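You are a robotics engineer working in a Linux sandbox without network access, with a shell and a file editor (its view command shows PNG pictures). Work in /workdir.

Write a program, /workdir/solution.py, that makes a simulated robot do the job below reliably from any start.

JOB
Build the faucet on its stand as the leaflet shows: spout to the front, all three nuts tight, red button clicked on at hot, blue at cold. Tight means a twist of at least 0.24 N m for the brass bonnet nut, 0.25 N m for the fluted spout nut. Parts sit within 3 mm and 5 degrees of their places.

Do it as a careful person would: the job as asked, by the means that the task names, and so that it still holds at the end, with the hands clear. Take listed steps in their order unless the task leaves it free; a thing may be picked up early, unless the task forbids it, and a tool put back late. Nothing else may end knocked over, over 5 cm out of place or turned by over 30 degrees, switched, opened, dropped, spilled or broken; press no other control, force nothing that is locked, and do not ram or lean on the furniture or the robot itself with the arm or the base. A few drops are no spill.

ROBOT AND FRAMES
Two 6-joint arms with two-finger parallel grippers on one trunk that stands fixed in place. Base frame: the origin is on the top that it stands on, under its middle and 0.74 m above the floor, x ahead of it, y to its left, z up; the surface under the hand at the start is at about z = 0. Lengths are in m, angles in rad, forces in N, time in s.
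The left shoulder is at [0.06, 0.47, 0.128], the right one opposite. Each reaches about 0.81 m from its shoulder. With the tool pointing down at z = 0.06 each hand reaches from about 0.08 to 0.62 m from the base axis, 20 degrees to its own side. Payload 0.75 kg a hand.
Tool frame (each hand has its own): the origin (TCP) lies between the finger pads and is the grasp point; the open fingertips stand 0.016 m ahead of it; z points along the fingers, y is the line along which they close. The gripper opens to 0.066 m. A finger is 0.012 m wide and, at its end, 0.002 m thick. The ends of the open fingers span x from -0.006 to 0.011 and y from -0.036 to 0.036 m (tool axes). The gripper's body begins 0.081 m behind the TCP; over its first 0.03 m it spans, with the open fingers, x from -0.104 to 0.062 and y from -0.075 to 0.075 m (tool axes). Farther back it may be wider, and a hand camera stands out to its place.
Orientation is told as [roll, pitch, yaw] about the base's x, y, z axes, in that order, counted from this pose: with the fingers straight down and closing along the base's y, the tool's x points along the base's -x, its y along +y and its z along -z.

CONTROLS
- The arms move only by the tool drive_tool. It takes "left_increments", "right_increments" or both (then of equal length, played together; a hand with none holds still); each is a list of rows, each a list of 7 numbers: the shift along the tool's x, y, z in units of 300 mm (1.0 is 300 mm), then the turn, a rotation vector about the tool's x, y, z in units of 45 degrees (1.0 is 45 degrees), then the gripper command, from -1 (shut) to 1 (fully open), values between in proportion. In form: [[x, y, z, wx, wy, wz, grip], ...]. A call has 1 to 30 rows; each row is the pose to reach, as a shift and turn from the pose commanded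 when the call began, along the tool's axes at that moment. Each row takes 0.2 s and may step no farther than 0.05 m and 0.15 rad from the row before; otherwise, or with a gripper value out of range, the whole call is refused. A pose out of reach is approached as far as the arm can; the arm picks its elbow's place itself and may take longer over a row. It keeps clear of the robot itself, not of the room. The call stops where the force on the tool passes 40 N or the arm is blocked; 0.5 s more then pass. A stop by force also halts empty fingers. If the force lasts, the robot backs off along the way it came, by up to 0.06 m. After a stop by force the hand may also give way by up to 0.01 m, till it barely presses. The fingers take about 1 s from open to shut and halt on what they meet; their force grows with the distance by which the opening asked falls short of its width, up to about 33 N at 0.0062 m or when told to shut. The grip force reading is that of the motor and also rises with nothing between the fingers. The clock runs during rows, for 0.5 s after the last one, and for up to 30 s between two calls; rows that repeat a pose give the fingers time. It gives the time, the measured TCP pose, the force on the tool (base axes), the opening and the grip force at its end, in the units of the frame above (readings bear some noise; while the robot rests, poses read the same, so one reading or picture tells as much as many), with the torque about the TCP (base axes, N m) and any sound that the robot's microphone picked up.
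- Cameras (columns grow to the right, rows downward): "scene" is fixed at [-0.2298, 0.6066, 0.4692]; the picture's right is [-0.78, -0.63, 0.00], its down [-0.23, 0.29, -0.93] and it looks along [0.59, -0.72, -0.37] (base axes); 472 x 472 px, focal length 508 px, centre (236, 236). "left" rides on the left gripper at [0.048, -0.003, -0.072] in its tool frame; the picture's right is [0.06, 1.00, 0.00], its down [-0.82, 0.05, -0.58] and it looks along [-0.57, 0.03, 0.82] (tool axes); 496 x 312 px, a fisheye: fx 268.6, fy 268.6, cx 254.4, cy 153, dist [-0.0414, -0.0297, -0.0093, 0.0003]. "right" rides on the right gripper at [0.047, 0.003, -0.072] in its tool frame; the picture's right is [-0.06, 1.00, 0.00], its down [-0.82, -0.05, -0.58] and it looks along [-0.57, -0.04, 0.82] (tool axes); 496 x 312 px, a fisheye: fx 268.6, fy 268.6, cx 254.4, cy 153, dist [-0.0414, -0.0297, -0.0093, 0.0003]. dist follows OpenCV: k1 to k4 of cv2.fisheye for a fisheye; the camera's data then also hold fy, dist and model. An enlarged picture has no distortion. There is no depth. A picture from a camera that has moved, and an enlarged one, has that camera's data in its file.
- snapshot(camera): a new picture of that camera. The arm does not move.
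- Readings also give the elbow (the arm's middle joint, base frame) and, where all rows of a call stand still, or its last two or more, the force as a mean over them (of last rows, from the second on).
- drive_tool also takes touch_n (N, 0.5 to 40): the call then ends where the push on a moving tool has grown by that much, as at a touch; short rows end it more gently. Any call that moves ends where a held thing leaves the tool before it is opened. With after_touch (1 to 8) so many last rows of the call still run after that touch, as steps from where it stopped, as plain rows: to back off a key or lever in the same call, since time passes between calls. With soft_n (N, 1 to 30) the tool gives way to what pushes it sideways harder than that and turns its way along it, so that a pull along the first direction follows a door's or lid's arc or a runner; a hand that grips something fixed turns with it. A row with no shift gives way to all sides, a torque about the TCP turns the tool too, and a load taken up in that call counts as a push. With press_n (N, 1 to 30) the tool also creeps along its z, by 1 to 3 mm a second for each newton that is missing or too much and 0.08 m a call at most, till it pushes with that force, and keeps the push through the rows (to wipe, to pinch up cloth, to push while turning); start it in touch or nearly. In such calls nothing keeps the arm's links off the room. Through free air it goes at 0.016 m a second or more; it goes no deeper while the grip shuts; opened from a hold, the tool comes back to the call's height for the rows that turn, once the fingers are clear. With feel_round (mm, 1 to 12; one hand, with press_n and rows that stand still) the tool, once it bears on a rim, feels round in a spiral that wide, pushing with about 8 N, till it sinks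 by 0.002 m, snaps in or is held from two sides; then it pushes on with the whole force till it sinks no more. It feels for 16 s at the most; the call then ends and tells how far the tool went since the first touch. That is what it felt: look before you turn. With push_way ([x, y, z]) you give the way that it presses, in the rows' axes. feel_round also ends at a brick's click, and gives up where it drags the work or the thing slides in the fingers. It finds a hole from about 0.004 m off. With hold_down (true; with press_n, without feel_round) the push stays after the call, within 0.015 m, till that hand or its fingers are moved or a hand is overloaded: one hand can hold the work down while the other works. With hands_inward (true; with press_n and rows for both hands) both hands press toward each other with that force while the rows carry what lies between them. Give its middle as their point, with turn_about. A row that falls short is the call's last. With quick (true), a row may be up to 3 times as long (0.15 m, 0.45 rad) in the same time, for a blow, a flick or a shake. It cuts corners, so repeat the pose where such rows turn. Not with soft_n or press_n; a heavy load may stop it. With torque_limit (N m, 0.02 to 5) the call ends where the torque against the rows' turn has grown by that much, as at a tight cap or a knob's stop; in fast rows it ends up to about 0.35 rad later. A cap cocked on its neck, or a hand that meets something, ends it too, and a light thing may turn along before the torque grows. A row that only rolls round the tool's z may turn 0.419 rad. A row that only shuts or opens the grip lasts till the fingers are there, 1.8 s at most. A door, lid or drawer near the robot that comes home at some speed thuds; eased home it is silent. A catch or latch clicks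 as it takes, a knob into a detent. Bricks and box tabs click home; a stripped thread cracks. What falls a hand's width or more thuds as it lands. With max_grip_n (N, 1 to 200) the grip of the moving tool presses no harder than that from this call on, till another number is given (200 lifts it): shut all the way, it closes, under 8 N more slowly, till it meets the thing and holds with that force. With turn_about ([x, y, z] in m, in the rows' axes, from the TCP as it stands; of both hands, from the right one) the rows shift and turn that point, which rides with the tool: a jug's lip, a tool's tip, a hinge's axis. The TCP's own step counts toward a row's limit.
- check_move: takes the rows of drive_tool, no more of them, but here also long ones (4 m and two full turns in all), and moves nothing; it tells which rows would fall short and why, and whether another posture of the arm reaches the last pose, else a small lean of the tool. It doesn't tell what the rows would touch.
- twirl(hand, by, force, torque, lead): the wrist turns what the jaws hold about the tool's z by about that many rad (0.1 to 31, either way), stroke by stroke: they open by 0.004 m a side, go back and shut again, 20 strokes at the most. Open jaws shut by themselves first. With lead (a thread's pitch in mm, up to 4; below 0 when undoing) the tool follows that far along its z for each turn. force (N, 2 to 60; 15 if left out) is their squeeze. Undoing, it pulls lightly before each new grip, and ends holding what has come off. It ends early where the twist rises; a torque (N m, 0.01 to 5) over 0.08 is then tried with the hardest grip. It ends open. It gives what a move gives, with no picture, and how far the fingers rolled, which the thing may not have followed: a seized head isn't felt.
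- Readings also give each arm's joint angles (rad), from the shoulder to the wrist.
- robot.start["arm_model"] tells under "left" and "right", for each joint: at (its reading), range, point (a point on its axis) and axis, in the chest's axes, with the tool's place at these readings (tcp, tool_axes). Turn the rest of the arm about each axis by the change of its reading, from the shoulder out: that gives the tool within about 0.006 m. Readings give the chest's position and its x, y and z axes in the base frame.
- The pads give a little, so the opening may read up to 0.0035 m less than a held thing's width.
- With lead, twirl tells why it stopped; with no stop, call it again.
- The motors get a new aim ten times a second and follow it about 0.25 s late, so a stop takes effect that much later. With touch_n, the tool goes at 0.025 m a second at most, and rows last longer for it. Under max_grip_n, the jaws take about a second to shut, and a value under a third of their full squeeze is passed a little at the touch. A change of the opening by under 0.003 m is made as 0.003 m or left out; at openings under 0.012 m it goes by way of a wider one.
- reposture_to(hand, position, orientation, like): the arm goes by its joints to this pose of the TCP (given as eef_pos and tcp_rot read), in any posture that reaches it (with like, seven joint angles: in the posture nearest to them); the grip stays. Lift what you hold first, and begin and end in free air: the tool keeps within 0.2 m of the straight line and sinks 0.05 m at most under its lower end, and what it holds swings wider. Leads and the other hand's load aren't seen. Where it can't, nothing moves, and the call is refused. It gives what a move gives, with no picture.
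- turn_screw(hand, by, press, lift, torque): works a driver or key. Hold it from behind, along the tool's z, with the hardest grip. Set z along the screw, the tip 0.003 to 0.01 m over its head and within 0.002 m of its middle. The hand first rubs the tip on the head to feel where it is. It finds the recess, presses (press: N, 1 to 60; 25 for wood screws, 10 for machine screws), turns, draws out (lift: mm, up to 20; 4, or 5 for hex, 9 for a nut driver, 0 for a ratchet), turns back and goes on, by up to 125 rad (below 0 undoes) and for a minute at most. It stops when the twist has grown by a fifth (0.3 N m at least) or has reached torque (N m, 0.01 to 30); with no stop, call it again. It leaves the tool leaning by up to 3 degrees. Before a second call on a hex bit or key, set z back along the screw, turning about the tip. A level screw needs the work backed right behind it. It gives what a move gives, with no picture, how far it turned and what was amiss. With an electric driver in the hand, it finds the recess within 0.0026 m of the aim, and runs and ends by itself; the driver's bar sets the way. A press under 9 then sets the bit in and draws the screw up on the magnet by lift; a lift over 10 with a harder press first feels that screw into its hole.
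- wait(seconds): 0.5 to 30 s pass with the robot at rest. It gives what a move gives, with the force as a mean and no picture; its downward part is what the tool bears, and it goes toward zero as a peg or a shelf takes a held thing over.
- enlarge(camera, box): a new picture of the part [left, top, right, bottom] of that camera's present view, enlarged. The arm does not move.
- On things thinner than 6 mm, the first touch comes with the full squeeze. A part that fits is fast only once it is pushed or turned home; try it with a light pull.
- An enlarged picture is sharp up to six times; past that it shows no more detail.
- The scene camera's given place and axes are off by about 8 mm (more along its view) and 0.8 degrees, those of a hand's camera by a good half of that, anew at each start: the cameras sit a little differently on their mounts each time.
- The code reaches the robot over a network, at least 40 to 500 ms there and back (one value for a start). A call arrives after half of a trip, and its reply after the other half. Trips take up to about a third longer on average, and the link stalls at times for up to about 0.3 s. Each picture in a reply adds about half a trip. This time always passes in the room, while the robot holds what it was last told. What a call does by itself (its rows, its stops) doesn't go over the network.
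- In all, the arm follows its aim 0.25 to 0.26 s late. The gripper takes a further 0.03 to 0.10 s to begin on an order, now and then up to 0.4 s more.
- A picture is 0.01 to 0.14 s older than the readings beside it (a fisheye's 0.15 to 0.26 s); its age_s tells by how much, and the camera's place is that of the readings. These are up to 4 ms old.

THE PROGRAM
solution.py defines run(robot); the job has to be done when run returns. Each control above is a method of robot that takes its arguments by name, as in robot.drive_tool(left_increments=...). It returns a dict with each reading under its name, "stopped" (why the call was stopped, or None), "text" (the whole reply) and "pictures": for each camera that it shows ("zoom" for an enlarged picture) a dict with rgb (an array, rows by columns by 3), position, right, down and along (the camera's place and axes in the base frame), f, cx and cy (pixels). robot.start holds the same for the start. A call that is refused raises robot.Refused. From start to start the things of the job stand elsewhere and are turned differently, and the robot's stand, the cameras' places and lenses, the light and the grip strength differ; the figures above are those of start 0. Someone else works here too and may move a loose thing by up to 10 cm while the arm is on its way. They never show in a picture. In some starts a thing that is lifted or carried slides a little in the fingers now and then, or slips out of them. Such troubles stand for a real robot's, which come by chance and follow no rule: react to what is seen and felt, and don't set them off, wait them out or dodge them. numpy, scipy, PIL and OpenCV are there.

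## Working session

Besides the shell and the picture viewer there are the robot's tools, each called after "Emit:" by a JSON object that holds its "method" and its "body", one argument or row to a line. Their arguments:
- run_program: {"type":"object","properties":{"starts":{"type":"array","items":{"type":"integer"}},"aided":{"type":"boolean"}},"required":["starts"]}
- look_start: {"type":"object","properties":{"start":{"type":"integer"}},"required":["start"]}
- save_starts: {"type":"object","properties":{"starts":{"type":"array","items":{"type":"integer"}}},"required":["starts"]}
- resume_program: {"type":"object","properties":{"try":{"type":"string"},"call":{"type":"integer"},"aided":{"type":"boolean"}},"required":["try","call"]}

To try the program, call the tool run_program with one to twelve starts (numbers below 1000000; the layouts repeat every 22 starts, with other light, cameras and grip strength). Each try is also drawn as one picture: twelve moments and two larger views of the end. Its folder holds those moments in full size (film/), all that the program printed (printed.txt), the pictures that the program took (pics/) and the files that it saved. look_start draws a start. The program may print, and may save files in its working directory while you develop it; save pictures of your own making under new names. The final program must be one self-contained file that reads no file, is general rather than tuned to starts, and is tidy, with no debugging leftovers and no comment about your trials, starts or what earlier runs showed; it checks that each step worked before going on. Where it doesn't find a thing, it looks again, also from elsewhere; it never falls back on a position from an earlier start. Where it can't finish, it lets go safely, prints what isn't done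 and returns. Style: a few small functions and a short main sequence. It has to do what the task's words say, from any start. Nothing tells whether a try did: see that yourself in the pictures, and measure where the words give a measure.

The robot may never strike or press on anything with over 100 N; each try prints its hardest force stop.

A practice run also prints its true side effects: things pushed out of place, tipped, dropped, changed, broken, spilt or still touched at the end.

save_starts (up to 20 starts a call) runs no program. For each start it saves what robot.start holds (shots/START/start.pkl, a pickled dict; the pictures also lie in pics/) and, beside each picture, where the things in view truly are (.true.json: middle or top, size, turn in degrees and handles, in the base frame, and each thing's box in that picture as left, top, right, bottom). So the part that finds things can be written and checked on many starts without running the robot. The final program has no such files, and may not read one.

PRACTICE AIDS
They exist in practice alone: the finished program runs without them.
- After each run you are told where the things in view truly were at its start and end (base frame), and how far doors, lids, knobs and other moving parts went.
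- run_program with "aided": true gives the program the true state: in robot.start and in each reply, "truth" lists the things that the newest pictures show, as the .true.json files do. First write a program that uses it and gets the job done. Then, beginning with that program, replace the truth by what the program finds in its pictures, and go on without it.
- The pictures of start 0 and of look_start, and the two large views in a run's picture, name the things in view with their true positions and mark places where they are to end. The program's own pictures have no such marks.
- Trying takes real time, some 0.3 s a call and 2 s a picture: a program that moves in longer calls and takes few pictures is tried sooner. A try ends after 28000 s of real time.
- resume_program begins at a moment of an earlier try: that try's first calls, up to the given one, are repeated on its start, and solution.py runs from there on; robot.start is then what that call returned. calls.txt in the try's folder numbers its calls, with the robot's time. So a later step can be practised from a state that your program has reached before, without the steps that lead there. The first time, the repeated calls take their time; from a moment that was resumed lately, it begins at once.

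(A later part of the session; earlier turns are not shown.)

```bash
cd /workdir && cat src/a_geometry.py src/b_shapes.py
```

```text
"""Builds the faucet on its stand with two arms, guided by the hand cameras and by touch."""
from dataclasses import dataclass, replace
from functools import lru_cache

import cv2
import numpy as np
from scipy.ndimage import gaussian_filter1d
from scipy.spatial.transform import Rotation

cv2.setNumThreads(1)
MM, DEGREE = 0.001, np.pi / 180
BACK, LEFT, UP = np.eye(3)


class Trouble(Exception):
    """A step did not work out."""


# ---------------------------------------------------------------- poses

def turn(vector):
    return cv2.Rodrigues(np.asarray(vector, float))[0]


def pose(position=(0, 0, 0), rotation=np.eye(3)):
    matrix = np.eye(4)
    matrix[:3, :3], matrix[:3, 3] = rotation, position
    return matrix


def nudged(matrix, step):
    """The pose shifted by step[:3] and turned by step[3:] about its own origin."""
    return pose(matrix[:3, 3] + step[:3], turn(step[3:]) @ matrix[:3, :3])


def gap(a, b):
    """The step that nudges pose a into pose b."""
    return np.r_[b[:3, 3] - a[:3, 3], Rotation.from_matrix(b[:3, :3] @ a[:3, :3].T).as_rotvec()]


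def raised(matrix, height):
    return pose(matrix[:3, 3] + height * UP, matrix[:3, :3])


def placed(matrix, points):
    return points @ matrix[:3, :3].T + matrix[:3, 3]


def pointing(yaw, lean=0.0):
    """Tool axes with the camera facing along yaw and the fingers leaning out that way."""
    return turn(yaw * UP) @ turn([0, -lean, 0]) @ np.diag([-1.0, 1.0, -1.0])


def upright(x, y, z, yaw=0.0):
    return pose((x, y, z), turn(yaw * UP))


def bearing(vector):
    return np.arctan2(vector[1], vector[0])


def wrapped(angle, period=2 * np.pi):
    return (angle + period / 2) % period - period / 2


def tilt(matrix):
    """The angle between a pose's z axis and the vertical."""
    return np.arccos(np.clip(matrix[2, 2], -1, 1))


def lattice(reach, step, *axes):
    """Shifts along the axes, up to reach either way."""
    ticks = np.arange(-round(reach / step), round(reach / step) + 1) * step
    return np.stack(np.meshgrid(*[ticks] * len(axes)), -1).reshape(-1, len(axes)) @ np.array(axes, float)


def invert(matrix):
    return pose(-matrix[:3, 3] @ matrix[:3, :3], matrix[:3, :3].T)


def spread(*deviations):
    """A covariance from standard deviations."""
    return np.diag(np.hstack(deviations) ** 2.0)


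def unit(vectors):
    return vectors / (np.linalg.norm(vectors, axis=-1, keepdims=True) + 1e-12)


def slopes(function, size, step=1e-5):
    """Value and Jacobian of a vector function at zero."""
    value = function(np.zeros(size))
    return value, np.stack([(function(e * step) - value) / step for e in np.eye(size)], -1)


# ---------------------------------------------------------------- pictures

def camera_pose(picture):
    axes = np.array([picture['right'], picture['down'], picture['along']]).T
    return pose(picture['position'], Rotation.from_matrix(axes).as_matrix())


class View:
    """An undistorted picture with its camera's pose in the kit's frame."""

    def __init__(self, picture, camera, fingers=()):
        self.rgb = picture['rgb'].astype(np.float32)
        self.f, self.centre = picture['f'], np.array([picture['cx'], picture['cy']]) - 0.5
        self.camera, self.grains = camera, {}
        self.clear = np.zeros(self.rgb.shape[:2], np.uint8)
        self.clear[3:-3, 3:-3] = 1
        for corners in fingers:
            hull = cv2.convexHull(self.pixels(corners, np.eye(4)).round().astype(np.int32))
            cv2.fillConvexPoly(self.clear, hull, 0)

    @property
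    def eye(self):
        return self.camera[:3, 3]

    def pixels(self, points, camera=None):
        camera = self.camera if camera is None else camera
        local = (points - camera[:3, 3]) @ camera[:3, :3]
        return np.clip(self.centre + self.f * local[..., :2] / np.maximum(local[..., 2:], 1e-4), -2e4, 2e4)

    def colours(self, pixels):
        return cv2.remap(self.rgb, pixels.astype(np.float32), None, cv2.INTER_LINEAR, borderMode=cv2.BORDER_REPLICATE)

    def shows(self, pixels):
        x, y = np.clip(pixels.round().astype(int), 0, np.array(self.clear.shape[::-1]) - 1).T
        return self.clear[y, x].T > 0

    def trace(self, points, along, camera=None):
        """An outline's pixels and its normals there."""
        at = self.pixels(points, camera)
        run = unit(self.pixels(points + 1e-5 * along, camera) - at)
        return at, run[..., ::-1] * [-1, 1]

    def grain(self, blur):
        """How clearly an edge runs through each pixel, as a vector at twice its normal's angle."""
        if blur not in self.grains:
            smooth = cv2.GaussianBlur(self.rgb, None, 0.7)
            dx, dy = (cv2.Sobel(smooth, -1, *order, scale=1 / 8) for order in ((1, 0), (0, 1)))
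            grain = np.dstack([(dx * dx - dy * dy).sum(2), 2 * (dx * dy).sum(2)]) * self.clear[..., None]
            grain /= (dx * dx + dy * dy).sum(2, keepdims=True) + 40
            self.grains[blur] = np.dstack([cv2.GaussianBlur(grain, None, blur), self.clear])
        return self.grains[blur]

    def agreement(self, points, along, shifts, slack):
        """For each shift of an outline: how much of it runs along edges (within about slack), and how much is in view."""
        middle, axes = shifts.mean(0), self.camera[:3, :3]
        _, normal = self.trace(points + middle, along)
        a, b = (shifts @ axes).astype(np.float32), ((points - self.eye) @ axes).astype(np.float32)
        scale = np.float32(self.f) / np.maximum(a[:, 2:] + b[:, 2], np.float32(MM))
        x, y = ((a[:, k:k + 1] + b[:, k]) * scale + np.float32(self.centre[k]) for k in (0, 1))
        blur = max(0.6, round(2 * slack * float(scale.mean())) / 2)
        weights = np.zeros((len(points), 3, 2), np.float32)
        weights[:, 0, 0], weights[:, 1, 0], weights[:, 2, 1] = normal[:, 0] ** 2 - normal[:, 1] ** 2, 2 * normal.prod(1), 1
        grain = cv2.remap(self.grain(blur), x, y, cv2.INTER_LINEAR)
        return (grain.reshape(len(shifts), -1) @ weights.reshape(-1, 2)).T / len(points)

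    def edges(self, at, normal, tint, reach):
        """How far along each normal the strongest edge lies, and its strength.

        An outline runs anticlockwise round what it bounds; tint weighs the colours so that this is
        the brighter side, or is zero where any change of colour will do.
        """
        offsets = np.arange(-np.ceil(reach.max()) - 2, np.ceil(reach.max()) + 2.1, 0.5)
        across = at[:, None] + offsets[:, None] * normal[:, None]
        change = -2 * gaussian_filter1d(self.colours(across), 1.6, axis=1, order=1)
        score = np.where(tint.any(1)[:, None], (change * tint[:, None]).sum(2), np.linalg.norm(change, axis=2))
        peaks = (score >= np.roll(score, 1, 1)) & (score > np.roll(score, -1, 1)) & (abs(offsets) <= reach[:, None])
        merit = np.where(peaks & self.shows(across), score * np.exp(-(offsets / reach[:, None]) ** 2), 0)
        best, rows = np.clip(merit.argmax(1), 1, len(offsets) - 2), np.arange(len(at))
        before, peak, after = (score[rows, best + k] for k in (-1, 0, 1))
        offset = offsets[best] + np.clip(0.25 * (before - after) / np.minimum(before - 2 * peak + after, -1e-6), -0.5, 0.5)
        return offset, np.where(merit[rows, best] > 0, peak, 0)


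def fit(view, outline, camera_at, doubt, step=None, farthest=45):
    """Lays an outline onto the view's edges.

    camera_at(step) is the camera's pose in the outline's frame, and doubt the covariance of step.
    Gives the step, the information that the edges hold about it, and the share of them that fit.
    """
    prior, step = np.linalg.inv(doubt), np.zeros(len(doubt)) if step is None else step
    for narrowing in (1, 1, 0.6, 0.35, 0.2, 0.1, 0.05, 0):
        camera = camera_at(step)
        lines = outline(camera[:3, 3])
        seen = view.shows(view.pixels(lines[0], camera))
        if seen.sum() < 15:
            return 0 * step, 0 * doubt, 0.0
        points, along, tint = (column[seen] for column in lines)
        at, normal = view.trace(points, along, camera)
        _, jacobian = slopes(lambda more: (view.pixels(points, camera_at(step + more)) * normal).sum(1), len(step))
        reach = 2 + np.minimum(3 * np.sqrt(((jacobian @ doubt) * jacobian).sum(1)), farthest) * narrowing
        offset, strength = view.edges(at, normal, tint, reach)
        more = 0 * step
        for _ in range(8):
            trust = 3 * (strength > 7) / (1 + (3 * (jacobian @ more - offset) / reach) ** 2) ** 2
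            information = (jacobian.T * trust) @ jacobian
            more = np.linalg.solve(information + prior, (jacobian.T * trust) @ offset - prior @ step)
        step = step + more
    return step, information, np.mean((strength > 7) & (abs(offset) < 0.8))


def segments(corners, spacing):
    """Points and direction along each stretch of a broken line."""
    for a, b in zip(corners, corners[1:]):
        count = int(np.linalg.norm(b - a) / spacing) + 1
        yield a + (np.arange(count)[:, None] + 0.5) / count * (b - a), unit(b - a)


def joined(lines):
    """Points, directions and tints of several lines as one outline."""
    return [np.vstack([np.broadcast_to(line[k], line[0].shape) for line in lines]).astype(float) for k in range(3)]


# ---------------------------------------------------------------- the board and the stand
# The kit's frame: origin on the bench under the middle of the stand, x to the back, y toward HOT.

BOARD_TOP, STAND_TOP = 12 * MM, 42.5 * MM
BOARD = np.array([-87.4, 177.3, -350, 350]) * MM
STAND = np.array([-55.05, 55.05, -150.1, 150.1]) * MM
HOT, MIDDLE, COLD = 101.6 * MM, 0.0, -101.6 * MM
STAND_BEVEL = 2.5 * MM
LABELS = ((np.array([-51.7, -33.3, 76.5, 126.8]) * MM, STAND_TOP, (1, -1, 0)),
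          (np.array([-51.7, -33.3, -126.8, -76.5]) * MM, STAND_TOP, (-1, 0, 1)),
          (np.array([-87.3, -63.5, -325.5, -205.2]) * MM, BOARD_TOP, (-0.3, 0.3, 1)))


def sides(rectangle, height):
    """Points, direction and outward normal of each side of a level rectangle."""
    x0, x1, y0, y1 = rectangle
    corners = np.c_[[x0, x1, x1, x0, x0], [y0, y0, y1, y1, y0], [height] * 5]
    return [(points, along, np.cross(along, UP)) for points, along in segments(corners, 4 * MM)]


def kit_outline(eye):
    """The edges of board, stand and labels as seen from the eye: points, directions and tints."""
    lines = []
    for points, along, out in sides(BOARD, BOARD_TOP):
        lines.append((points * [1, 1, (eye - points[0]) @ out < 0], along, (1, 0, -1)))
    for points, along, out in sides(STAND, STAND_TOP):
        beyond, above = (eye - points[0]) @ out, eye[2] - STAND_TOP
        if beyond < 0:
            lines.append((points + STAND_BEVEL * (unit(out * above - UP * beyond) - out - UP), along, (-1, 0, 1)))
    lines += [(points, along, tint) for rectangle, height, tint in LABELS for points, along, _ in sides(rectangle, height)]
    return joined(lines)


def overhead(view, xs, ys, height):
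    """The picture laid out on a level plane, and where it shows that plane."""
    pixels = view.pixels(np.stack(np.broadcast_arrays(xs[:, None], ys[None], height), -1))
    return view.colours(pixels), view.shows(pixels)


def find_kit(view):
    """The kit's rough pose in the frame of the view's camera pose, by the look of the stand; or None."""
    cell = 4 * MM
    xs, ys = np.arange(0, 0.7, cell), np.arange(-0.5, 0.5, cell)
    rgb, shown = overhead(view, xs, ys, STAND_TOP)
    chroma = np.dstack([rgb[..., 0] - rgb[..., 2], rgb[..., 0] - rgb[..., 1]]) / (rgb.sum(2, keepdims=True) + 30)
    chroma = (chroma * shown[..., None]).astype(np.float32)
    grid = np.stack(np.meshgrid(*[np.arange(-45, 46) * cell] * 2, indexing='ij'), -1)
    best = (0.45, None)
    for yaw in np.radians(np.arange(-180, 180, 4)):
        x, y = (grid @ turn(yaw * UP)[:2, :2]).transpose(2, 0, 1)
        pattern = np.zeros((*x.shape, 2), np.float32)
        for (x0, x1, y0, y1), colour in ((BOARD * 2, (-0.15, -0.08)), (BOARD, (0.2, 0.08)), (STAND, (0, 0)),
                                         (LABELS[0][0], (0.3, 0.3)), (LABELS[1][0], (-0.3, -0.1))):
            pattern[(x0 < x) & (x < x1) & (y0 < y) & (y < y1)] = colour
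        _, score, _, (column, row) = cv2.minMaxLoc(cv2.matchTemplate(chroma, pattern, cv2.TM_CCOEFF_NORMED))
        if score > best[0]:
            best = (score, pose((xs[row + 45], ys[column + 45], 0), turn(yaw * UP)))
    return best[1]


# ---------------------------------------------------------------- the parts' shapes

def circle(radius, height, count=6):
    angles = np.arange(count) * 2 * np.pi / count
    return np.c_[radius * np.cos(angles), radius * np.sin(angles), np.full(count, height)]


class Solid:
    """A solid of revolution. Its profile (r, z in mm) runs outward, up, and back in; frame places its axis.

    Smooth corners of the profile show only against the background, plain ones not at all.
    """

    def __init__(self, *profile, frame=np.eye(4), smooth=(), plain=()):
        self.profile, self.frame, self.smooth, self.plain = np.array(profile) * MM, frame, smooth, plain
        self.normals = unit(np.roll(self.profile, -1, 0) - self.profile)[:, ::-1] * [1, -1]
        self.section = np.zeros((400, 200), np.uint8)
        cv2.fillPoly(self.section, [(np.array(profile) * 4).round().astype(np.int32) + [0, 1]], 1)
        self.section[:, 1:] = cv2.erode(self.section, np.ones((3, 3), np.uint8))[:, 1:]

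    def holds(self, points):
        x, y, z = np.moveaxis(placed(invert(self.frame), points) * (4 / MM), -1, 0)
        return self.section[np.clip(z + 1.5, 0, 399).astype(int), np.minimum(np.hypot(x, y) + 0.5, 199).astype(int)] > 0

    def skin(self):
        """Points all over its surface."""
        profile = np.vstack([self.profile, *(points for points, _ in segments(self.profile, 3 * MM))])
        return placed(self.frame, np.vstack([circle(r, z, int(r / (0.4 * MM)) + 1) for r, z in profile]))

    def lines(self, eye, spacing):
        """Its rims and flanks as seen from the eye."""
        eye = placed(invert(self.frame), eye)
        distance, lines = max(np.hypot(*eye[:2]), MM), []
        for k, (r, z) in enumerate(self.profile):
            if r == 0 or k in self.plain:
                continue
            out = circle(1, 0, int(2 * np.pi * r / spacing))
            before, after = (nr * (out @ eye - r) + nz * (eye[2] - z) > 0 for nr, nz in self.normals[[k - 1, k]])
            out = out[(before != after) | (before & (k not in self.smooth))]
            lines.append((out * r + z * UP, np.cross(UP, out)))
            (nr, nz), (r1, z1) = self.normals[k], self.profile[(k + 1) % len(self.profile)]
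            cosine = (r - nz * (eye[2] - z) / nr) / distance if nr > 0.05 else 1
            for angle in (bearing(eye) + sign * np.arccos(cosine) for sign in (1, -1) if abs(cosine) < 1):
                out = np.array([np.cos(angle), np.sin(angle), 0])
                lines += segments([out * r + z * UP, out * r1 + z1 * UP], spacing)
        return [(placed(self.frame, points), along @ self.frame[:3, :3].T, 0) for points, along in lines]


class Shape:
    """Solids, broken lines and unseen bulk (mm), with the origin in the middle of the part's foot."""

    def __init__(self, *solids, wires=(), bulk=()):
        self.solids, self.wires = solids, [np.array(wire) * MM for wire in wires]
        self.cloud = np.vstack([*(solid.skin() for solid in solids), *self.wires, np.reshape(bulk, (-1, 3)) * MM])
        self.size = np.linalg.norm(self.cloud, axis=1).max()

    def outline(self, eye, spacing=1.2 * MM):
        lines = [(points, along, 0) for wire in self.wires for points, along in segments(wire, spacing)]
        lines = joined(lines + [line for solid in self.solids for line in solid.lines(eye, spacing)])
        rays = lines[0][:, None] + unit(eye - lines[0])[:, None] * np.geomspace(0.7 * MM, 60 * MM, 24)[:, None]
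        hidden = np.any([solid.holds(rays).any(1) for solid in self.solids], 0)
        return [column[~hidden] for column in lines]


def match(view, shape, place, shifts, turns, doubt, slack=0.5 * MM):
    """The shape's pose near place that suits the view best, and how clearly it shows there."""
    def clarity(at, shifts):
        points, along, _ = shape.outline(placed(invert(at), view.eye))
        agreeing, seen = view.agreement(placed(at, points), along @ at[:3, :3].T, shifts, slack)
        return agreeing / np.maximum(seen, 0.3)

    scores = np.array([clarity(nudged(place, np.r_[0, 0, 0, vector]), shifts) - 0.05 * np.linalg.norm(vector) for vector in turns])
    best_turn, best_shift = np.unravel_index(scores.argmax(), scores.shape)
    place = nudged(place, np.r_[shifts[best_shift], turns[best_turn]])
    pixels = view.f * slack / np.linalg.norm(place[:3, 3] - view.eye)
    step, _, _ = fit(view, shape.outline, lambda more: invert(nudged(place, more)) @ view.camera, doubt, farthest=2 * pixels + 1)
    place = nudged(place, step)
    return place, clarity(place, np.zeros((1, 3)))[0]


@lru_cache(None)
def rough_outline(shape, direction):
    return shape.outline(0.25 * unit(np.array(direction)), 2.2 * MM)[:2]


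def hexagon(flats, height):
    return circle(flats / np.sqrt(3), height)[np.arange(7) % 6]


def arm_of_cross(k):
    frame = pose(11 * MM * UP, turn(k * np.pi / 2 * UP) @ turn([0, np.pi / 2, 0]))
    return Solid((0, 9), (4, 10), (3.5, 19), (6, 25), (6, 28), (3.5, 31), (0, 31), frame=frame, smooth=range(7))


def rod(start, end, radius):
    """A round rod between two points (x, z)."""
    run = np.subtract(end, start)
    frame = pose(np.insert(start, 1, 0) * MM, turn([0, np.arctan2(*run), 0]))
    return Solid((0, 0), (radius, 0), (radius, np.hypot(*run)), (0, np.hypot(*run)), frame=frame, smooth=[1], plain=[2])


def hole_of_plate(y):
    return Solid((13.7, 11.5), (20, 11.5), (20, 14), (13.7, 14), frame=pose((0, y, 0)), plain=(0, 1, 2))


PLATE = Shape(*map(hole_of_plate, (HOT, MIDDLE, COLD)),
              bulk=[(x, y, z) for x in range(-28, 29, 2) for y in range(-130, 131, 2) for z in (0, 14) if np.hypot(x, max(abs(y) - 102, 0)) <= 28])
SIDE_POST = Shape(Solid((0, 0), (13, 0), (13, 28.5), (12, 31.5), (9.7, 31.5), (9.7, 2), (0, 2), smooth=[2]))
MIDDLE_POST = Shape(Solid((0, 0), (13, 0), (13, 73.7), (12, 76.7), (7.4, 76.7), (7.4, 52), (0, 52), smooth=[2]))
STEM = Shape(Solid((0, 0), (4, 0), (4, 17), (3, 20), (0, 20), smooth=[2], plain=[1]))
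CARTRIDGE = Shape(Solid((0, 0), (9, 0), (9, 23), (12, 23), (12, 27), (4, 27), (4, 67), (3, 70), (0, 70), smooth=[6]))
GASKET = Shape(Solid((4.6, 0), (12.5, 0), (12.5, 2.5), (4.6, 2.5)))
BONNET = Shape(Solid((13, 0), (16, 0), (16, 20), (14.4, 22), (4.7, 22), (4.7, 18.5), (13, 18.5), plain=(0, 1, 2, 3, 6)),
               wires=[hexagon(32, 0), hexagon(32, 20), hexagon(29.2, 22), *zip(hexagon(32, 0)[1:], hexagon(32, 20)[1:])])
DOME = Shape(Solid((0, 0), (26.3, 0), (26.3, 2), (24.2, 4), (23.8, 24), (22.7, 30), (19.5, 34.2), (15, 36.5), (4.9, 38), (4.9, 30), (0, 30),
                   smooth=(4, 5, 6, 7), plain=[9]))
HANDLE = Shape(Solid((4.3, 0), (10.5, 0), (10.5, 18), (8.8, 20), (4.3, 20)), *map(arm_of_cross, range(4)))
RING = Shape(Solid((13.5, 0), (19.5, 0), (19.5, 3.3), (18.8, 4), (13.5, 4), smooth=[2]))
DIVERTER = Shape(Solid((0, 0), (6.5, 0), (6.5, 9), (4, 9), (4, 18), (6.5, 18), (6.5, 35), (5.5, 36), (0, 36), smooth=[6]))
CAP = Shape(Solid((0, 0), (19.1, 0), (19.1, 20), (17.9, 23.3), (11, 28), (0, 29), smooth=(2, 4)))
BUTTON = Shape(Solid((0, 0), (10.4, 0), (10.4, 9.2), (9.8, 11.6), (0, 13.8), smooth=[2]))
HUB = Solid((13.7, 0), (20, 0), (20, 40), (18, 42), (13.7, 42), plain=[0])
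SPOUT = Shape(HUB, rod((19, 20), (48, 22), 7.8), rod((48, 22), (132, 62), 7.8), rod((132, 62), (150, 61), 7.8), rod((160, 28), (160, 46), 10))
```

```bash
cd /workdir && cat src/c_hand.py
```

```text
# ---------------------------------------------------------------- the arms

JOINTS = [0, 1, 3, 4, 5, 6]
OPEN = 66 * MM
WRIST, REACH = 0.2, 0.596
STIFFNESS = np.array([200, 200, 320, 90, 70, 14.0])
PLAY = np.array([3, 17, 6.8, 2.5, 3, 3.3]) / 1000
# One finger, from its pad's face outward (tool axes): as two convex pieces, and the edge of its tip.
FINGER = np.array([[[-3.8, -0.4, 16.8], [7.6, -0.4, 16.8], [-3.8, 2.8, 16.8], [7.6, 2.8, 16.8],
                    [-11, -0.4, -25], [19, -0.4, -25], [-11, 22, -25], [19, 22, -25]],
                   [[-11, 2, -20], [19, 2, -20], [-11, 22, -20], [19, 22, -20],
                    [-14, 2, -58], [19, 2, -58], [-14, 50, -50], [19, 50, -45]]]) * MM
FINGERTIP = np.array([[7, 0, 16.3], [-3.2, 0, 16.3], [-6.7, 0, -5]]) * MM


@lru_cache(None)
def gripper(opening):
    """Points on the fingers, the gripper's body and the camera, in the tool's frame; the fingertips come first."""
    fingers = [(x, sign * (opening / MM / 2 + y), 16.5 - back) for back in range(0, 97, 6) for sign in (1, -1)
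               for x in np.linspace(max(-4 - 0.17 * back, -14), min(8 + 0.27 * back, 19), 5)
               for y in np.linspace(0, min(2.8 + 0.46 * back, 42), 3)]
    body = [(x, y, z) for x in np.linspace(-104, 62, 15) for y in np.linspace(-75, 75, 13) for z in (-81, -115)]
    camera = [(x, y, z) for x in (32, 45, 58, 70) for y in (-22, -7, 7, 22) for z in (-60, -85)]
    return np.array(fingers + body + camera) * MM


class Chain:
    """An arm's kinematics as the motors tell them, in the base frame."""

    def __init__(self, start, side):
        model, chest = start['arm_model'][side], pose(start['chest position'], np.array(start['chest axes']).T)
        self.zero, self.range = np.array(model['at'])[JOINTS], np.array(model['range'])[JOINTS]
        self.points = placed(chest, np.array(model['point'])[JOINTS])
        self.axes = unit(np.array(model['axis'])[JOINTS] @ chest[:3, :3].T)
        self.tool = chest @ pose(model['tcp'], Rotation.from_matrix(np.array(model['tool_axes']).T).as_matrix())

    def forward(self, angles):
        """The tool's pose and the Jacobian."""
        moved, points, axes = np.eye(4), [], []
        for point, axis, angle in zip(self.points, self.axes, angles - self.zero):
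            points.append(placed(moved, point))
            axes.append(moved[:3, :3] @ axis)
            rotation = turn(axis * angle)
            moved = moved @ pose(point - rotation @ point, rotation)
        tool = moved @ self.tool
        return tool, np.vstack([np.cross(axes, tool[:3, 3] - np.array(points)).T, np.transpose(axes)])

    def inverse(self, goal, angles, forward=None):
        """Joint angles for a pose, or None where it is out of reach."""
        for _ in range(40):
            tool, jacobian = (forward or self.forward)(angles)
            miss = gap(tool, goal)
            if abs(miss).max() < 2e-5:
                return angles if abs(angles[5]) < self.range[5, 1] else None
            step = np.linalg.solve(jacobian.T @ jacobian + 1e-6 * np.eye(6), jacobian.T @ miss)
            angles = angles + step * min(1, 0.4 / abs(step).max())
            angles = np.r_[np.clip(angles[:5], *self.range[:5].T), wrapped(angles[5])]
        return None


class Hand:
    """An arm with its gripper and camera. It works in the kit's frame and learns its own errors.

    The errors are: joint offsets (0-5), sag (6-7), the camera's mount (8-13), the base's place (14-17)
    and a rest (18-23) that holds only near where it was seen.
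    """

    REST = np.array([0.7, 0.7, 0.7, 2, 2, 1.5]) * MM

    def __init__(self, robot, side):
        self.robot, self.side, self.chain = robot, side, Chain(robot.start, side)
        self.seat = self.mount = invert(self.chain.tool) @ camera_pose(robot.start['pictures'][side])
        self.lens = robot.start['pictures'][side]
        self.kit = np.eye(4)
        self.errors = np.zeros(24)
        self.doubt = spread(0.03, 0.015, 0.015, 0.05, 0.02, 0.05, 0.03, 0.03, [0.004] * 3, [0.006] * 3,
                            0.03, 0.03, 0.002, 0.08, self.REST)
        self.angles = self.order = self.chain.zero
        self.bias, self.lessons = np.zeros(6), 0
        self.opening, self.load, self.snaps = OPEN, None, 0
        self.note(robot.start)

    # ---- where the hand is

    def camera(self, errors=None, angles=None):
        errors, angles = self.errors if errors is None else errors, self.angles if angles is None else angles
        forearm = 0.3 * np.cos(angles[1] + angles[2] - 1.37)
        sag = np.array([0, errors[6] * (0.306 * np.sin(angles[1] + 0.196) + forearm - 0.45), errors[7] * (forearm - 0.3), 0, 0, 0])
        tool = pose(errors[14:17], turn(errors[17] * UP)) @ invert(self.kit) @ self.chain.forward(angles + errors[:6] + sag)[0]
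        return nudged(tool, errors[18:]) @ nudged(self.mount, errors[8:14])

    def true_forward(self, angles):
        axes = turn(self.errors[17] * UP) @ self.kit[:3, :3].T
        return self.camera(angles=angles) @ invert(self.seat), np.kron(np.eye(2), axes) @ self.chain.forward(angles)[1]

    @property
    def tool(self):
        return self.true_forward(self.angles)[0]

    def angles_for(self, goal, near=None):
        return self.chain.inverse(goal, self.angles if near is None else near, self.true_forward)

    @property
    def shoulder(self):
        return placed(pose(self.errors[14:17], turn(self.errors[17] * UP)) @ invert(self.kit), self.chain.points[1])

    def arm(self, tool):
        """From the shoulder to the wrist, for a pose of the tool."""
        return placed(tool, -WRIST * UP) - self.shoulder

    def within_reach(self, tool):
        """The pose, drawn in toward the shoulder if need be."""
        arm = self.arm(tool)
        excess = np.hypot(*arm[:2]) - np.sqrt(REACH ** 2 - arm[2] ** 2)
        return pose(tool[:3, 3] - max(excess, 0) * unit(arm * [1, 1, 0]), tool[:3, :3])

    def note(self, reply):
        """Takes in the readings of a reply."""
        self.reply, side = reply, self.side
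        self.width, self.force = reply[side + '_width'], np.array(reply[side + '_wrist_force'])
        rotation = Rotation.from_euler('xyz', reply[side + '_tcp_rot']).as_matrix() @ pointing(0)
        self.arrive(pose(reply[side + '_eef_pos'], rotation), np.array(reply[side + '_joint angles'])[JOINTS])

    def arrive(self, tool, near):
        """Follows the hand to a read pose; the farther it went, the less of the local rest holds."""
        angles = self.chain.inverse(tool, near)
        angles = near if angles is None else angles
        keep = np.ones(24)
        keep[18:] = np.exp(-np.linalg.norm((angles - self.angles) * [1, 1, 0.6, 1, 0.6, 0.3]) / 0.6)
        self.errors = self.errors * keep
        self.doubt = self.doubt * np.outer(keep, keep) + np.diag(np.r_[np.zeros(18), self.REST ** 2] * (1 - keep ** 2))
        self.angles = angles

    # ---- seeing

    def fingers(self):
        """The fingers' pieces in the camera's frame."""
        to_camera = invert(self.seat)
        return [placed(to_camera, (piece + [0, self.width / 2, 0]) * [1, sign, 1]) for piece in FINGER for sign in (1, -1)]

    def picture(self, box):
        picture = self.robot.enlarge(camera=self.side, box=[float(edge) for edge in box])['pictures']['zoom']
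        return View(picture, self.camera(), self.fingers())

    def close_up(self, points, margin=10 * MM):
        """An enlarged picture of the points, as far as they lie round the fingers."""
        camera, lens = self.camera(), self.lens
        local = (points - camera[:3, 3]) @ camera[:3, :3]
        matrix = np.array([[lens['f'], 0, lens['cx']], [0, lens['fy'], lens['cy']], [0, 0, 1]])
        pixels = cv2.fisheye.projectPoints(local[None], np.zeros(3), np.zeros(3), matrix, np.array(lens['dist']))[0][0]
        margin *= lens['f'] / np.linalg.norm(local, axis=1).min()
        return self.picture([*np.clip(pixels.min(0) - margin, (100, 0), (370, 270)), *np.clip(pixels.max(0) + margin, (140, 40), (410, 310))])

    def locate(self):
        """Finds where the hand truly is from the kit's edges in a wide picture; returns that, or None if they did not show."""
        view = self.picture([60, 0, 450, 220])
        _, jacobian = slopes(lambda more: gap(view.camera, self.camera(self.errors + more)), 24)
        for widening in (1, 9, 50):
            rest = spread([0.2 * MM] * 3, [0.001] * 3) * widening
            doubt = jacobian @ self.doubt @ jacobian.T * widening + rest
            step, information, share = fit(view, kit_outline, lambda more: nudged(view.camera, more), doubt)
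            if share > 0.4:
                break
        else:
            log('  LOCATE FAILED %.2f' % share, keep(view, 'locate'))  #D
            return None
        if widening > 1 or np.linalg.norm(step[:3]) > 2.5 * MM or share < 0.55: log('   locate', widening, '%.2f' % share, mm(step))  #D
        self.doubt[18:, 18:] += rest
        doubt = jacobian @ self.doubt @ jacobian.T
        gain = self.doubt @ jacobian.T @ np.linalg.inv(doubt)
        self.doubt = self.doubt - gain @ (doubt - np.linalg.inv(np.linalg.inv(doubt) + information)) @ gain.T
        view.camera = nudged(view.camera, step)
        for _ in range(3):
            self.errors = self.errors + gain @ gap(self.camera(), view.camera)
        return view

    def find_fingertips(self):
        """Finds how the camera sits from where it sees the open fingertips; tells whether it saw them well."""
        view, guess = self.picture([120, 20, 390, 290]), nudged(self.mount, self.errors[8:14])
        view.clear[3:-3, 3:-3] = 1
        tips = [(FINGERTIP[::sign] + [0, self.width / 2, 0]) * [1, sign, 1] for sign in (1, -1)]
        outline = joined([(points, along, -0.6) for tip in tips for points, along in segments(tip, 0.5 * MM)])
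        step, _, share = fit(view, lambda eye: outline, lambda more: nudged(guess, more), spread([2.5 * MM] * 3, 0.001, 0.001, 0.007))
        log('   tips %.2f' % share, mm(step))  #D
        if share > 0.75:
            self.seat = nudged(guess, step)
        return share > 0.75

    # ---- moving

    def send(self, orders, **options):
        """Drives through joint orders; tells whether nothing stopped it."""
        queue = []
        for before, order in zip([self.order, *orders], orders):
            step = gap(self.chain.forward(before)[0], self.chain.forward(order)[0])
            count = int(max(np.linalg.norm(step[:3]) / 0.044, np.linalg.norm(step[3:]) / 0.14)) + 1
            queue += [before + (order - before) * (k + 1) / count for k in range(count)]
        for first in range(0, len(queue), 30):
            start, batch = invert(self.chain.forward(self.order)[0]), queue[first:first + 30]
            steps = [gap(np.eye(4), start @ self.chain.forward(order)[0]) for order in batch]
            rows = [[*map(float, step / ([0.3] * 3 + [np.pi / 4] * 3)), 2 * self.opening / OPEN - 1] for step in steps]
            self.note(self.robot.drive_tool(**{self.side + '_increments': rows}, **options))
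            self.order = batch[-1]
            self.snaps += 'snap' in self.reply['text'] or 'click' in self.reply['text']
            if self.reply['stopped']:
                self.order, self.lessons = self.angles, 0
                return False
        return True

    def lead(self, angles, way=np.zeros(6), press=0):
        """How far the order has to run ahead of joints that turn that way while the hand presses down."""
        lever = self.chain.forward(angles)[1][2]
        lead = self.bias + way * PLAY - press * lever / STIFFNESS
        lead[1] += (lever[1] + 0.4) * (0.035 - 0.027 * way[1]) - 0.0057
        return lead

    def follow(self, path, press=None, way=np.zeros(6), **options):
        """Goes through joint angles. In free air (no press) it learns from how far it ends off."""
        orders, last = [], self.angles
        for angles in path:
            turning = abs(angles - last) > 5e-4
            way, last = np.where(turning, np.sign(angles - last), way), np.where(turning, angles, last)
            orders.append(np.clip(last + self.lead(last, way, press or 0), *self.chain.range.T))
        done = self.send([(self.order + orders[0]) / 2, *orders, orders[-1]], **options)
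        if done and press is None:
            self.lessons += 1
            jacobian, gain = self.chain.forward(last)[1], np.maximum([0.25, 0.25, 0.6, 0.5, 0.5, 0.3], 1 / self.lessons)
            self.bias = self.bias + np.linalg.solve(jacobian, gain * (jacobian @ (last - self.angles)))
        return done

    def path(self, goals, pace):
        """Joint angles along straight lines through the poses."""
        start, path = self.tool, [self.angles]
        for goal in goals:
            step = gap(start, goal)
            count = int(max(np.linalg.norm(step[:3]) / pace, np.linalg.norm(step[3:]) / 0.11)) + 1
            for k in range(count):
                path.append(self.angles_for(nudged(start, step * (k + 1) / count), path[-1]))
                if path[-1] is None:
                    raise Trouble('a place is out of reach')
            start = goal
        return path[1:]

    def move(self, *goals, pace=30 * MM, press=None):
        if not self.follow(self.path(goals, pace), press):
            raise Trouble(f'the {self.side} hand was stopped: {self.reply["stopped"]}')

    def jaws(self, opening):
        self.opening = opening
        self.send([self.order])
        self.send([self.order] * 2)

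    def downward(self):
        """The way that the joints turn when the hand sinks."""
        return np.clip(2 * np.linalg.solve(self.true_forward(self.angles)[1], [0, 0, -1, 0, 0, 0]), -1, 1)
```

```bash
cd /workdir && cat src/d_parts.py src/e_scene.py t2.py
```

```text
# ---------------------------------------------------------------- the kinds of part
# A colour is a list of ranges of log(R/G), log(B/G) and log(G), in hundredths, against the board's wood.

CHROME = [((-32, 10, -90), (12, 46, 90))]
BRASS = [((-12, -150, -90), (30, -22, 90)), ((-26, 12, 10), (0, 42, 90))]
WHITE = [((-28, 8, 5), (0, 42, 90))]
BLACK = [((-32, -8, -250), (16, 55, -72))]
BRICK = [((34, -6, -85), (72, 26, -15))]
GREEN = [((-110, -35, -100), (-45, 18, 45))]
RED = [((74, 12, -170), (160, 62, -40))]
BLUE = [((-110, 68, -110), (-46, 150, 10))]


@dataclass(frozen=True, eq=False)
class Grip:
    """How the fingers hold a part (mm and degrees, in the part's frame)."""
    low: float
    approach: float
    width: float
    release: float
    shut: float = 0
    along: float = 0
    spins: tuple = tuple(range(0, 360, 15))
    pitches: tuple = (0, 4, -4, 8, -8, 12, -12, 17, -17, 22, -22)

    def tool(self, spin, pitch):
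        """The tool's pose, with the fingertips' lower corner at the height low."""
        axes = pointing(spin * DEGREE, pitch * DEGREE)
        height = self.low + 4 * np.cos(pitch * DEGREE) + 5.5 * abs(np.sin(pitch * DEGREE))
        return pose((np.array([self.along, 0, height]) - axes @ [1.9, 0, 12]) * MM, axes)


@dataclass(frozen=True, eq=False)
class Kind:
    """A kind of part: how it looks, how it may lie about, and how it is held for fitting and for carrying."""
    name: str
    shape: Shape
    colour: list
    spots: np.ndarray
    clarity: float
    grip: Grip
    count: int = 1
    rests: tuple = (np.eye(4),)
    carry: Grip = None
    falls: tuple = ()
    droop: float = 0


def rests(yaws=(0,), pitch=0, height=0):
    """Poses in which a part may rest on a level top."""
    return tuple(pose(height * MM * UP, turn(yaw * DEGREE * UP) @ turn(pitch * DEGREE * LEFT)) for yaw in yaws)


deck_plate = Kind('deck plate', PLATE, CHROME, np.array([(x, y, 12) for x in (-19, 19) for y in (-110, -40, 40, 110)]), 0.3,
                  Grip(1.5, 66, 55, 66, spins=(90, 270)), rests=rests(np.arange(0, 180, 1.5)))
seal_ring = Kind('seal ring', RING, BLACK, circle(16.5, 4, 8), 0.3, Grip(2, 13, 20.7, 16, shut=26, pitches=(0, 4, -4)), 2,
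                 rests() + rests(height=8), Grip(-1, 52, 17, 48))
red_button = Kind('red button', BUTTON, RED, circle(4, 12), 0.35, Grip(3, 33, 19.6, 33))
blue_button = replace(red_button, name='blue button', colour=BLUE)
gasket = Kind('gasket', GASKET, BRICK, circle(8.5, 2.5), 0.3, Grip(-2, 37, 24, 36), 2, rests() + rests(height=8.4))
diverter = Kind('diverter', DIVERTER, GREEN, np.outer([21, 25, 29, 33], UP), 0.15, Grip(24, 27, 11.5, 24),
                rests=rests() + rests(range(0, 360, 10), 90, 6.5))
cartridge = Kind('cartridge', CARTRIDGE, WHITE, circle(8, 25), 0.25, Grip(28.5, 24, 7, 22), 2,
                 falls=rests(range(0, 360, 6), 92, 12))
bonnet_nut = Kind('bonnet nut', BONNET, BRASS, circle(10, 22), 0.25, Grip(6, 46, 31, 46, spins=tuple(range(0, 360, 60))), 2,
                  rests(range(0, 60, 10)))
dome = Kind('dome', DOME, CHROME, circle(13, 36), 0.35, Grip(10, 64, 49, 62), 2)
handle = Kind('handle', HANDLE, CHROME, np.r_[circle(26, 14, 4), circle(17, 13, 4)], 0.18, Grip(5, 30, 23, 30, spins=(45, 135, 225, 315)), 2,
              rests(range(0, 90, 6)))
spout = Kind('spout', SPOUT, CHROME, np.r_[circle(16, 42, 4), [(x, 0, z) for x, z in ((35, 24), (60, 30), (90, 45), (120, 60), (145, 64))]], 0.2,
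             Grip(32.5, 54, 39.6, 54, spins=(90, 270), pitches=(0, 4, -4, 8, -8)),
             rests=sum((rests(range(0, 360, 2), pitch, pitch / 3) for pitch in (3, 7, 11, 15)), ()),
             carry=Grip(17, 34, 15, 36, along=55, spins=(0, 180)), droop=11)
spout_nut = Kind('spout nut', CAP, CHROME, circle(9, 27), 0.28, Grip(8, 52, 37, 50))

# The kinds that are surest to be known come first.
KINDS = (deck_plate, seal_ring, red_button, blue_button, gasket, diverter, cartridge, bonnet_nut, dome, handle, spout, spout_nut)


@dataclass(eq=False)
class Part:
    kind: Kind
    place: np.ndarray

    def cloud(self):
        return placed(self.place, self.kind.shape.cloud)


# ---------------------------------------------------------------- the bench

CELL = 2 * MM
XS, YS = np.arange(-0.26, 0.3, CELL), np.arange(-0.52, 0.52, CELL)
X, Y = np.meshgrid(XS, YS, indexing='ij')
ON_BOARD, ON_STAND = ((x0 < X) & (X < x1) & (y0 < Y) & (Y < y1) for x0, x1, y0, y1 in (BOARD, STAND))
FLOOR = np.where(ON_STAND, STAND_TOP, ON_BOARD * BOARD_TOP)
LEAFLET = np.maximum(X - BOARD[1] - 3 * MM, 0) * 1.75 * (abs(Y) < 0.27)
POSTS = np.vstack([shape.cloud + [0, y, STAND_TOP] for shape, y in ((SIDE_POST, HOT), (MIDDLE_POST, MIDDLE), (SIDE_POST, COLD))])
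BARE = [((-52, 38, -60), (-26, 65, 25)), ((-9, -12, -50), (10, 12, 30))]


def cells(points):
    return tuple(np.clip(((points[..., k] - ticks[0]) / CELL + 0.5).astype(int), 0, len(ticks) - 1) for k, ticks in enumerate((XS, YS)))


def swollen(image, radius):
    size = 2 * round(radius / CELL) + 1
    return cv2.dilate(image.astype(np.float32), cv2.getStructuringElement(cv2.MORPH_ELLIPSE, (size, size)))


def relief(points):
    """A height map of points."""
    heights = np.zeros(X.shape)
    np.maximum.at(heights, cells(points), points[:, 2])
    return cv2.morphologyEx(heights, cv2.MORPH_CLOSE, np.ones((3, 3), np.uint8))


def tones(view):
    """The picture's colours against that of the board."""
    rgb, shown = overhead(view, np.arange(*BOARD[:2], 8 * MM), np.arange(*BOARD[2:], 8 * MM), BOARD_TOP)
    wood = rgb[shown & (rgb[..., 0] > 1.3 * rgb[..., 2])]
    ratio = (cv2.GaussianBlur(view.rgb, None, 0.7) + 5) / (np.median(wood, 0) + 5 if len(wood) else 150)
    return (np.log(ratio) @ [[100, 0, 0], [-100, -100, 100], [0, 100, 0]]).astype(np.float32)


def coloured(tone, colour):
    return np.any([cv2.inRange(tone, low, high) for low, high in colour], 0)


class Survey:
    """Several wide views of the bench, searched together."""

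    def __init__(self, views):
        self.views, self.tones = views, [tones(view) for view in views]
        self.near = [np.hypot(X - view.eye[0], Y - view.eye[1]) < 0.34 for view in views]

    def gathered(self, images, heights):
        """For each cell: the sum of the views' images at that height over it, and how many views show it."""
        total = np.zeros((*X.shape, 2))
        for view, near, image in zip(self.views, self.near, images):
            pixels = view.pixels(np.c_[X[near], Y[near], heights[near]])
            x, y = np.clip(pixels + 0.5, 0, np.array(image.shape[::-1]) - 1).astype(int).T
            total[near] += np.c_[image[y, x], np.ones(len(x))] * view.clear[y, x, None]
        return total[..., 0], total[..., 1]

    def candidates(self, kind, rests, free):
        """The likeliest ways for the kind to rest, each with the cells where the colours allow it."""
        images, shares, options = [coloured(tone, kind.colour) for tone in self.tones], {}, []
        for rest in rests:
            share = 0
            for x, y, z in np.round(placed(rest, kind.spots * MM) / [CELL, CELL, 4 * MM]).astype(int):
                if z not in shares:
                    votes, voters = self.gathered(images, FLOOR + z * 4 * MM)
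                    votes = (votes / (voters + 0.3)).astype(np.float32)
                    shares[z] = free * (votes - cv2.blur(votes, (45, 45)) / 3)
                share = share + np.roll(shares[z], (-x, -y), (0, 1)) / len(kind.spots)
            options.append(((share * free).max(), rest, np.flatnonzero(free & (share > 0.3))))
        return [(rest, chosen) for _, rest, chosen in sorted(options, key=lambda option: -option[0])[:60] if len(chosen)]

    def clarity(self, shape, rest, feet):
        """How clearly the views show the shape's outline, for each of these places of its foot."""
        total, axes = np.zeros((2, len(feet))), rest[:3, :3]
        tiles = np.floor(feet[:, :2] / 0.07) @ [1, 100]
        for tile in np.unique(tiles):
            chosen = np.flatnonzero(tiles == tile)
            middle = feet[chosen].mean(0)
            for view, near in zip(self.views, self.near):
                if near[cells(middle)] and view.shows(view.pixels(feet[chosen] + 10 * MM * UP)).any():
                    points, along = rough_outline(shape, tuple(np.round(5 * unit(view.eye - middle) @ axes)))
                    total[:, chosen] += view.agreement(points @ axes.T, along @ axes.T, feet[chosen], 1.2 * MM)
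        return total[0] / (total[1] + 0.5)

    def find(self, kind, rests, count, free):
        """Up to count parts of a kind; the cells that they take up are struck from free."""
        sightings, parts = [], []
        for rest, chosen in self.candidates(kind, rests, free & ~(ON_STAND & (len(rests) > 100))):
            feet = np.c_[X.flat[chosen], Y.flat[chosen], FLOOR.flat[chosen]] + rest[:3, 3]
            clarity = self.clarity(kind.shape, rest, feet)
            sightings += [(clarity[k], pose(feet[k], rest[:3, :3])) for k in np.flatnonzero(clarity > kind.clarity)]
        for clarity, place in sorted(sightings, key=lambda sighting: -sighting[0]):
            if len(parts) <= count and free[cells(placed(place, kind.spots * MM))].all():  #D
                log('   found', kind.name, '%.2f' % clarity, brief(place), 'SPARE' if len(parts) == count else '')  #D
                if len(parts) == count: break  #D
            if len(parts) < count and free[cells(placed(place, kind.spots * MM))].all():
                parts.append(Part(kind, place))
                free &= ~footprint(parts[-1], 4 * MM)
        return parts

    def clutter(self):
        """A height map of all that shows on the board, such as holders, and of bulky things beside it."""
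        edges, voters = self.gathered([np.hypot(*view.grain(1.0)[..., :2].T).T for view in self.views], FLOOR + 8 * MM)
        low = cv2.medianBlur((edges > 0.3 * (voters + 1)).astype(np.uint8), 3) > 0
        low &= swollen(~ON_BOARD | ON_STAND, 8 * MM) == 0
        heights = (BOARD_TOP + 16 * MM) * (swollen(swollen(low, 4 * MM) == 0, 8 * MM) == 0)
        bare, solid = [coloured(tone, BARE) for tone in self.tones], ~ON_BOARD & (LEAFLET == 0)
        for height in (40 * MM, 60 * MM, 80 * MM):
            votes, voters = self.gathered(bare, np.full(X.shape, height))
            solid &= (votes == 0) & (voters > 1)
            heights[swollen(swollen(~solid, 14 * MM) == 0, 14 * MM) > 0] = height
        return heights


def footprint(part, margin):
    """The cells that a part covers, with its holes and a margin."""
    covered = cv2.morphologyEx(relief(part.cloud() + UP), cv2.MORPH_CLOSE, cv2.getStructuringElement(cv2.MORPH_ELLIPSE, (17, 17)))
    return swollen(covered, margin) > 0


class Room:
    """Tells how far points keep from a height map."""

    def __init__(self, heights):
        self.layers = np.array([swollen(heights, margin * MM) for margin in range(0, 13, 2)])

    def clearance(self, points):
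        """In mm, up to 12; below 0 where they hit."""
        return 2 * (self.layers[(slice(None), *cells(points))] < points[:, 2]).all(1).sum() - 2

    def lift(self, points):
        """How far the points must rise to pass over everything near them."""
        return (self.layers[-1][cells(points)] - points[:, 2]).max()
from side import *
from lib import *
import glob
ims=[]
for run in sys.argv[1:]:
    run=glob.glob('runs/'+run)[0]; t0=time.time()
    S=Survey([load(f)[0] for f in sorted(glob.glob(run+'/k*_wide.png'))])
    free=(LEAFLET==0)&(swollen(relief(POSTS),2*MM)==0); parts=[]
    for k in KINDS:
        t=time.time(); parts+=S.find(k,k.rests,k.count,free); print('%.1fs'%(time.time()-t))
    H=S.clutter(); print(run,len(parts),time.time()-t0)
    im=cv2.applyColorMap(np.clip(H*3000,0,255).astype(np.uint8),cv2.COLORMAP_JET); im[H==0]=60; im[(H==0)&ON_BOARD]=100
    for p in parts: f=footprint(p,0); im[f]=im[f]//2+127
    ims.append(cv2.resize(im[::-1,::-1],None,fx=1.4,fy=1.4))
grid(ims,2,'v/a.png')
```

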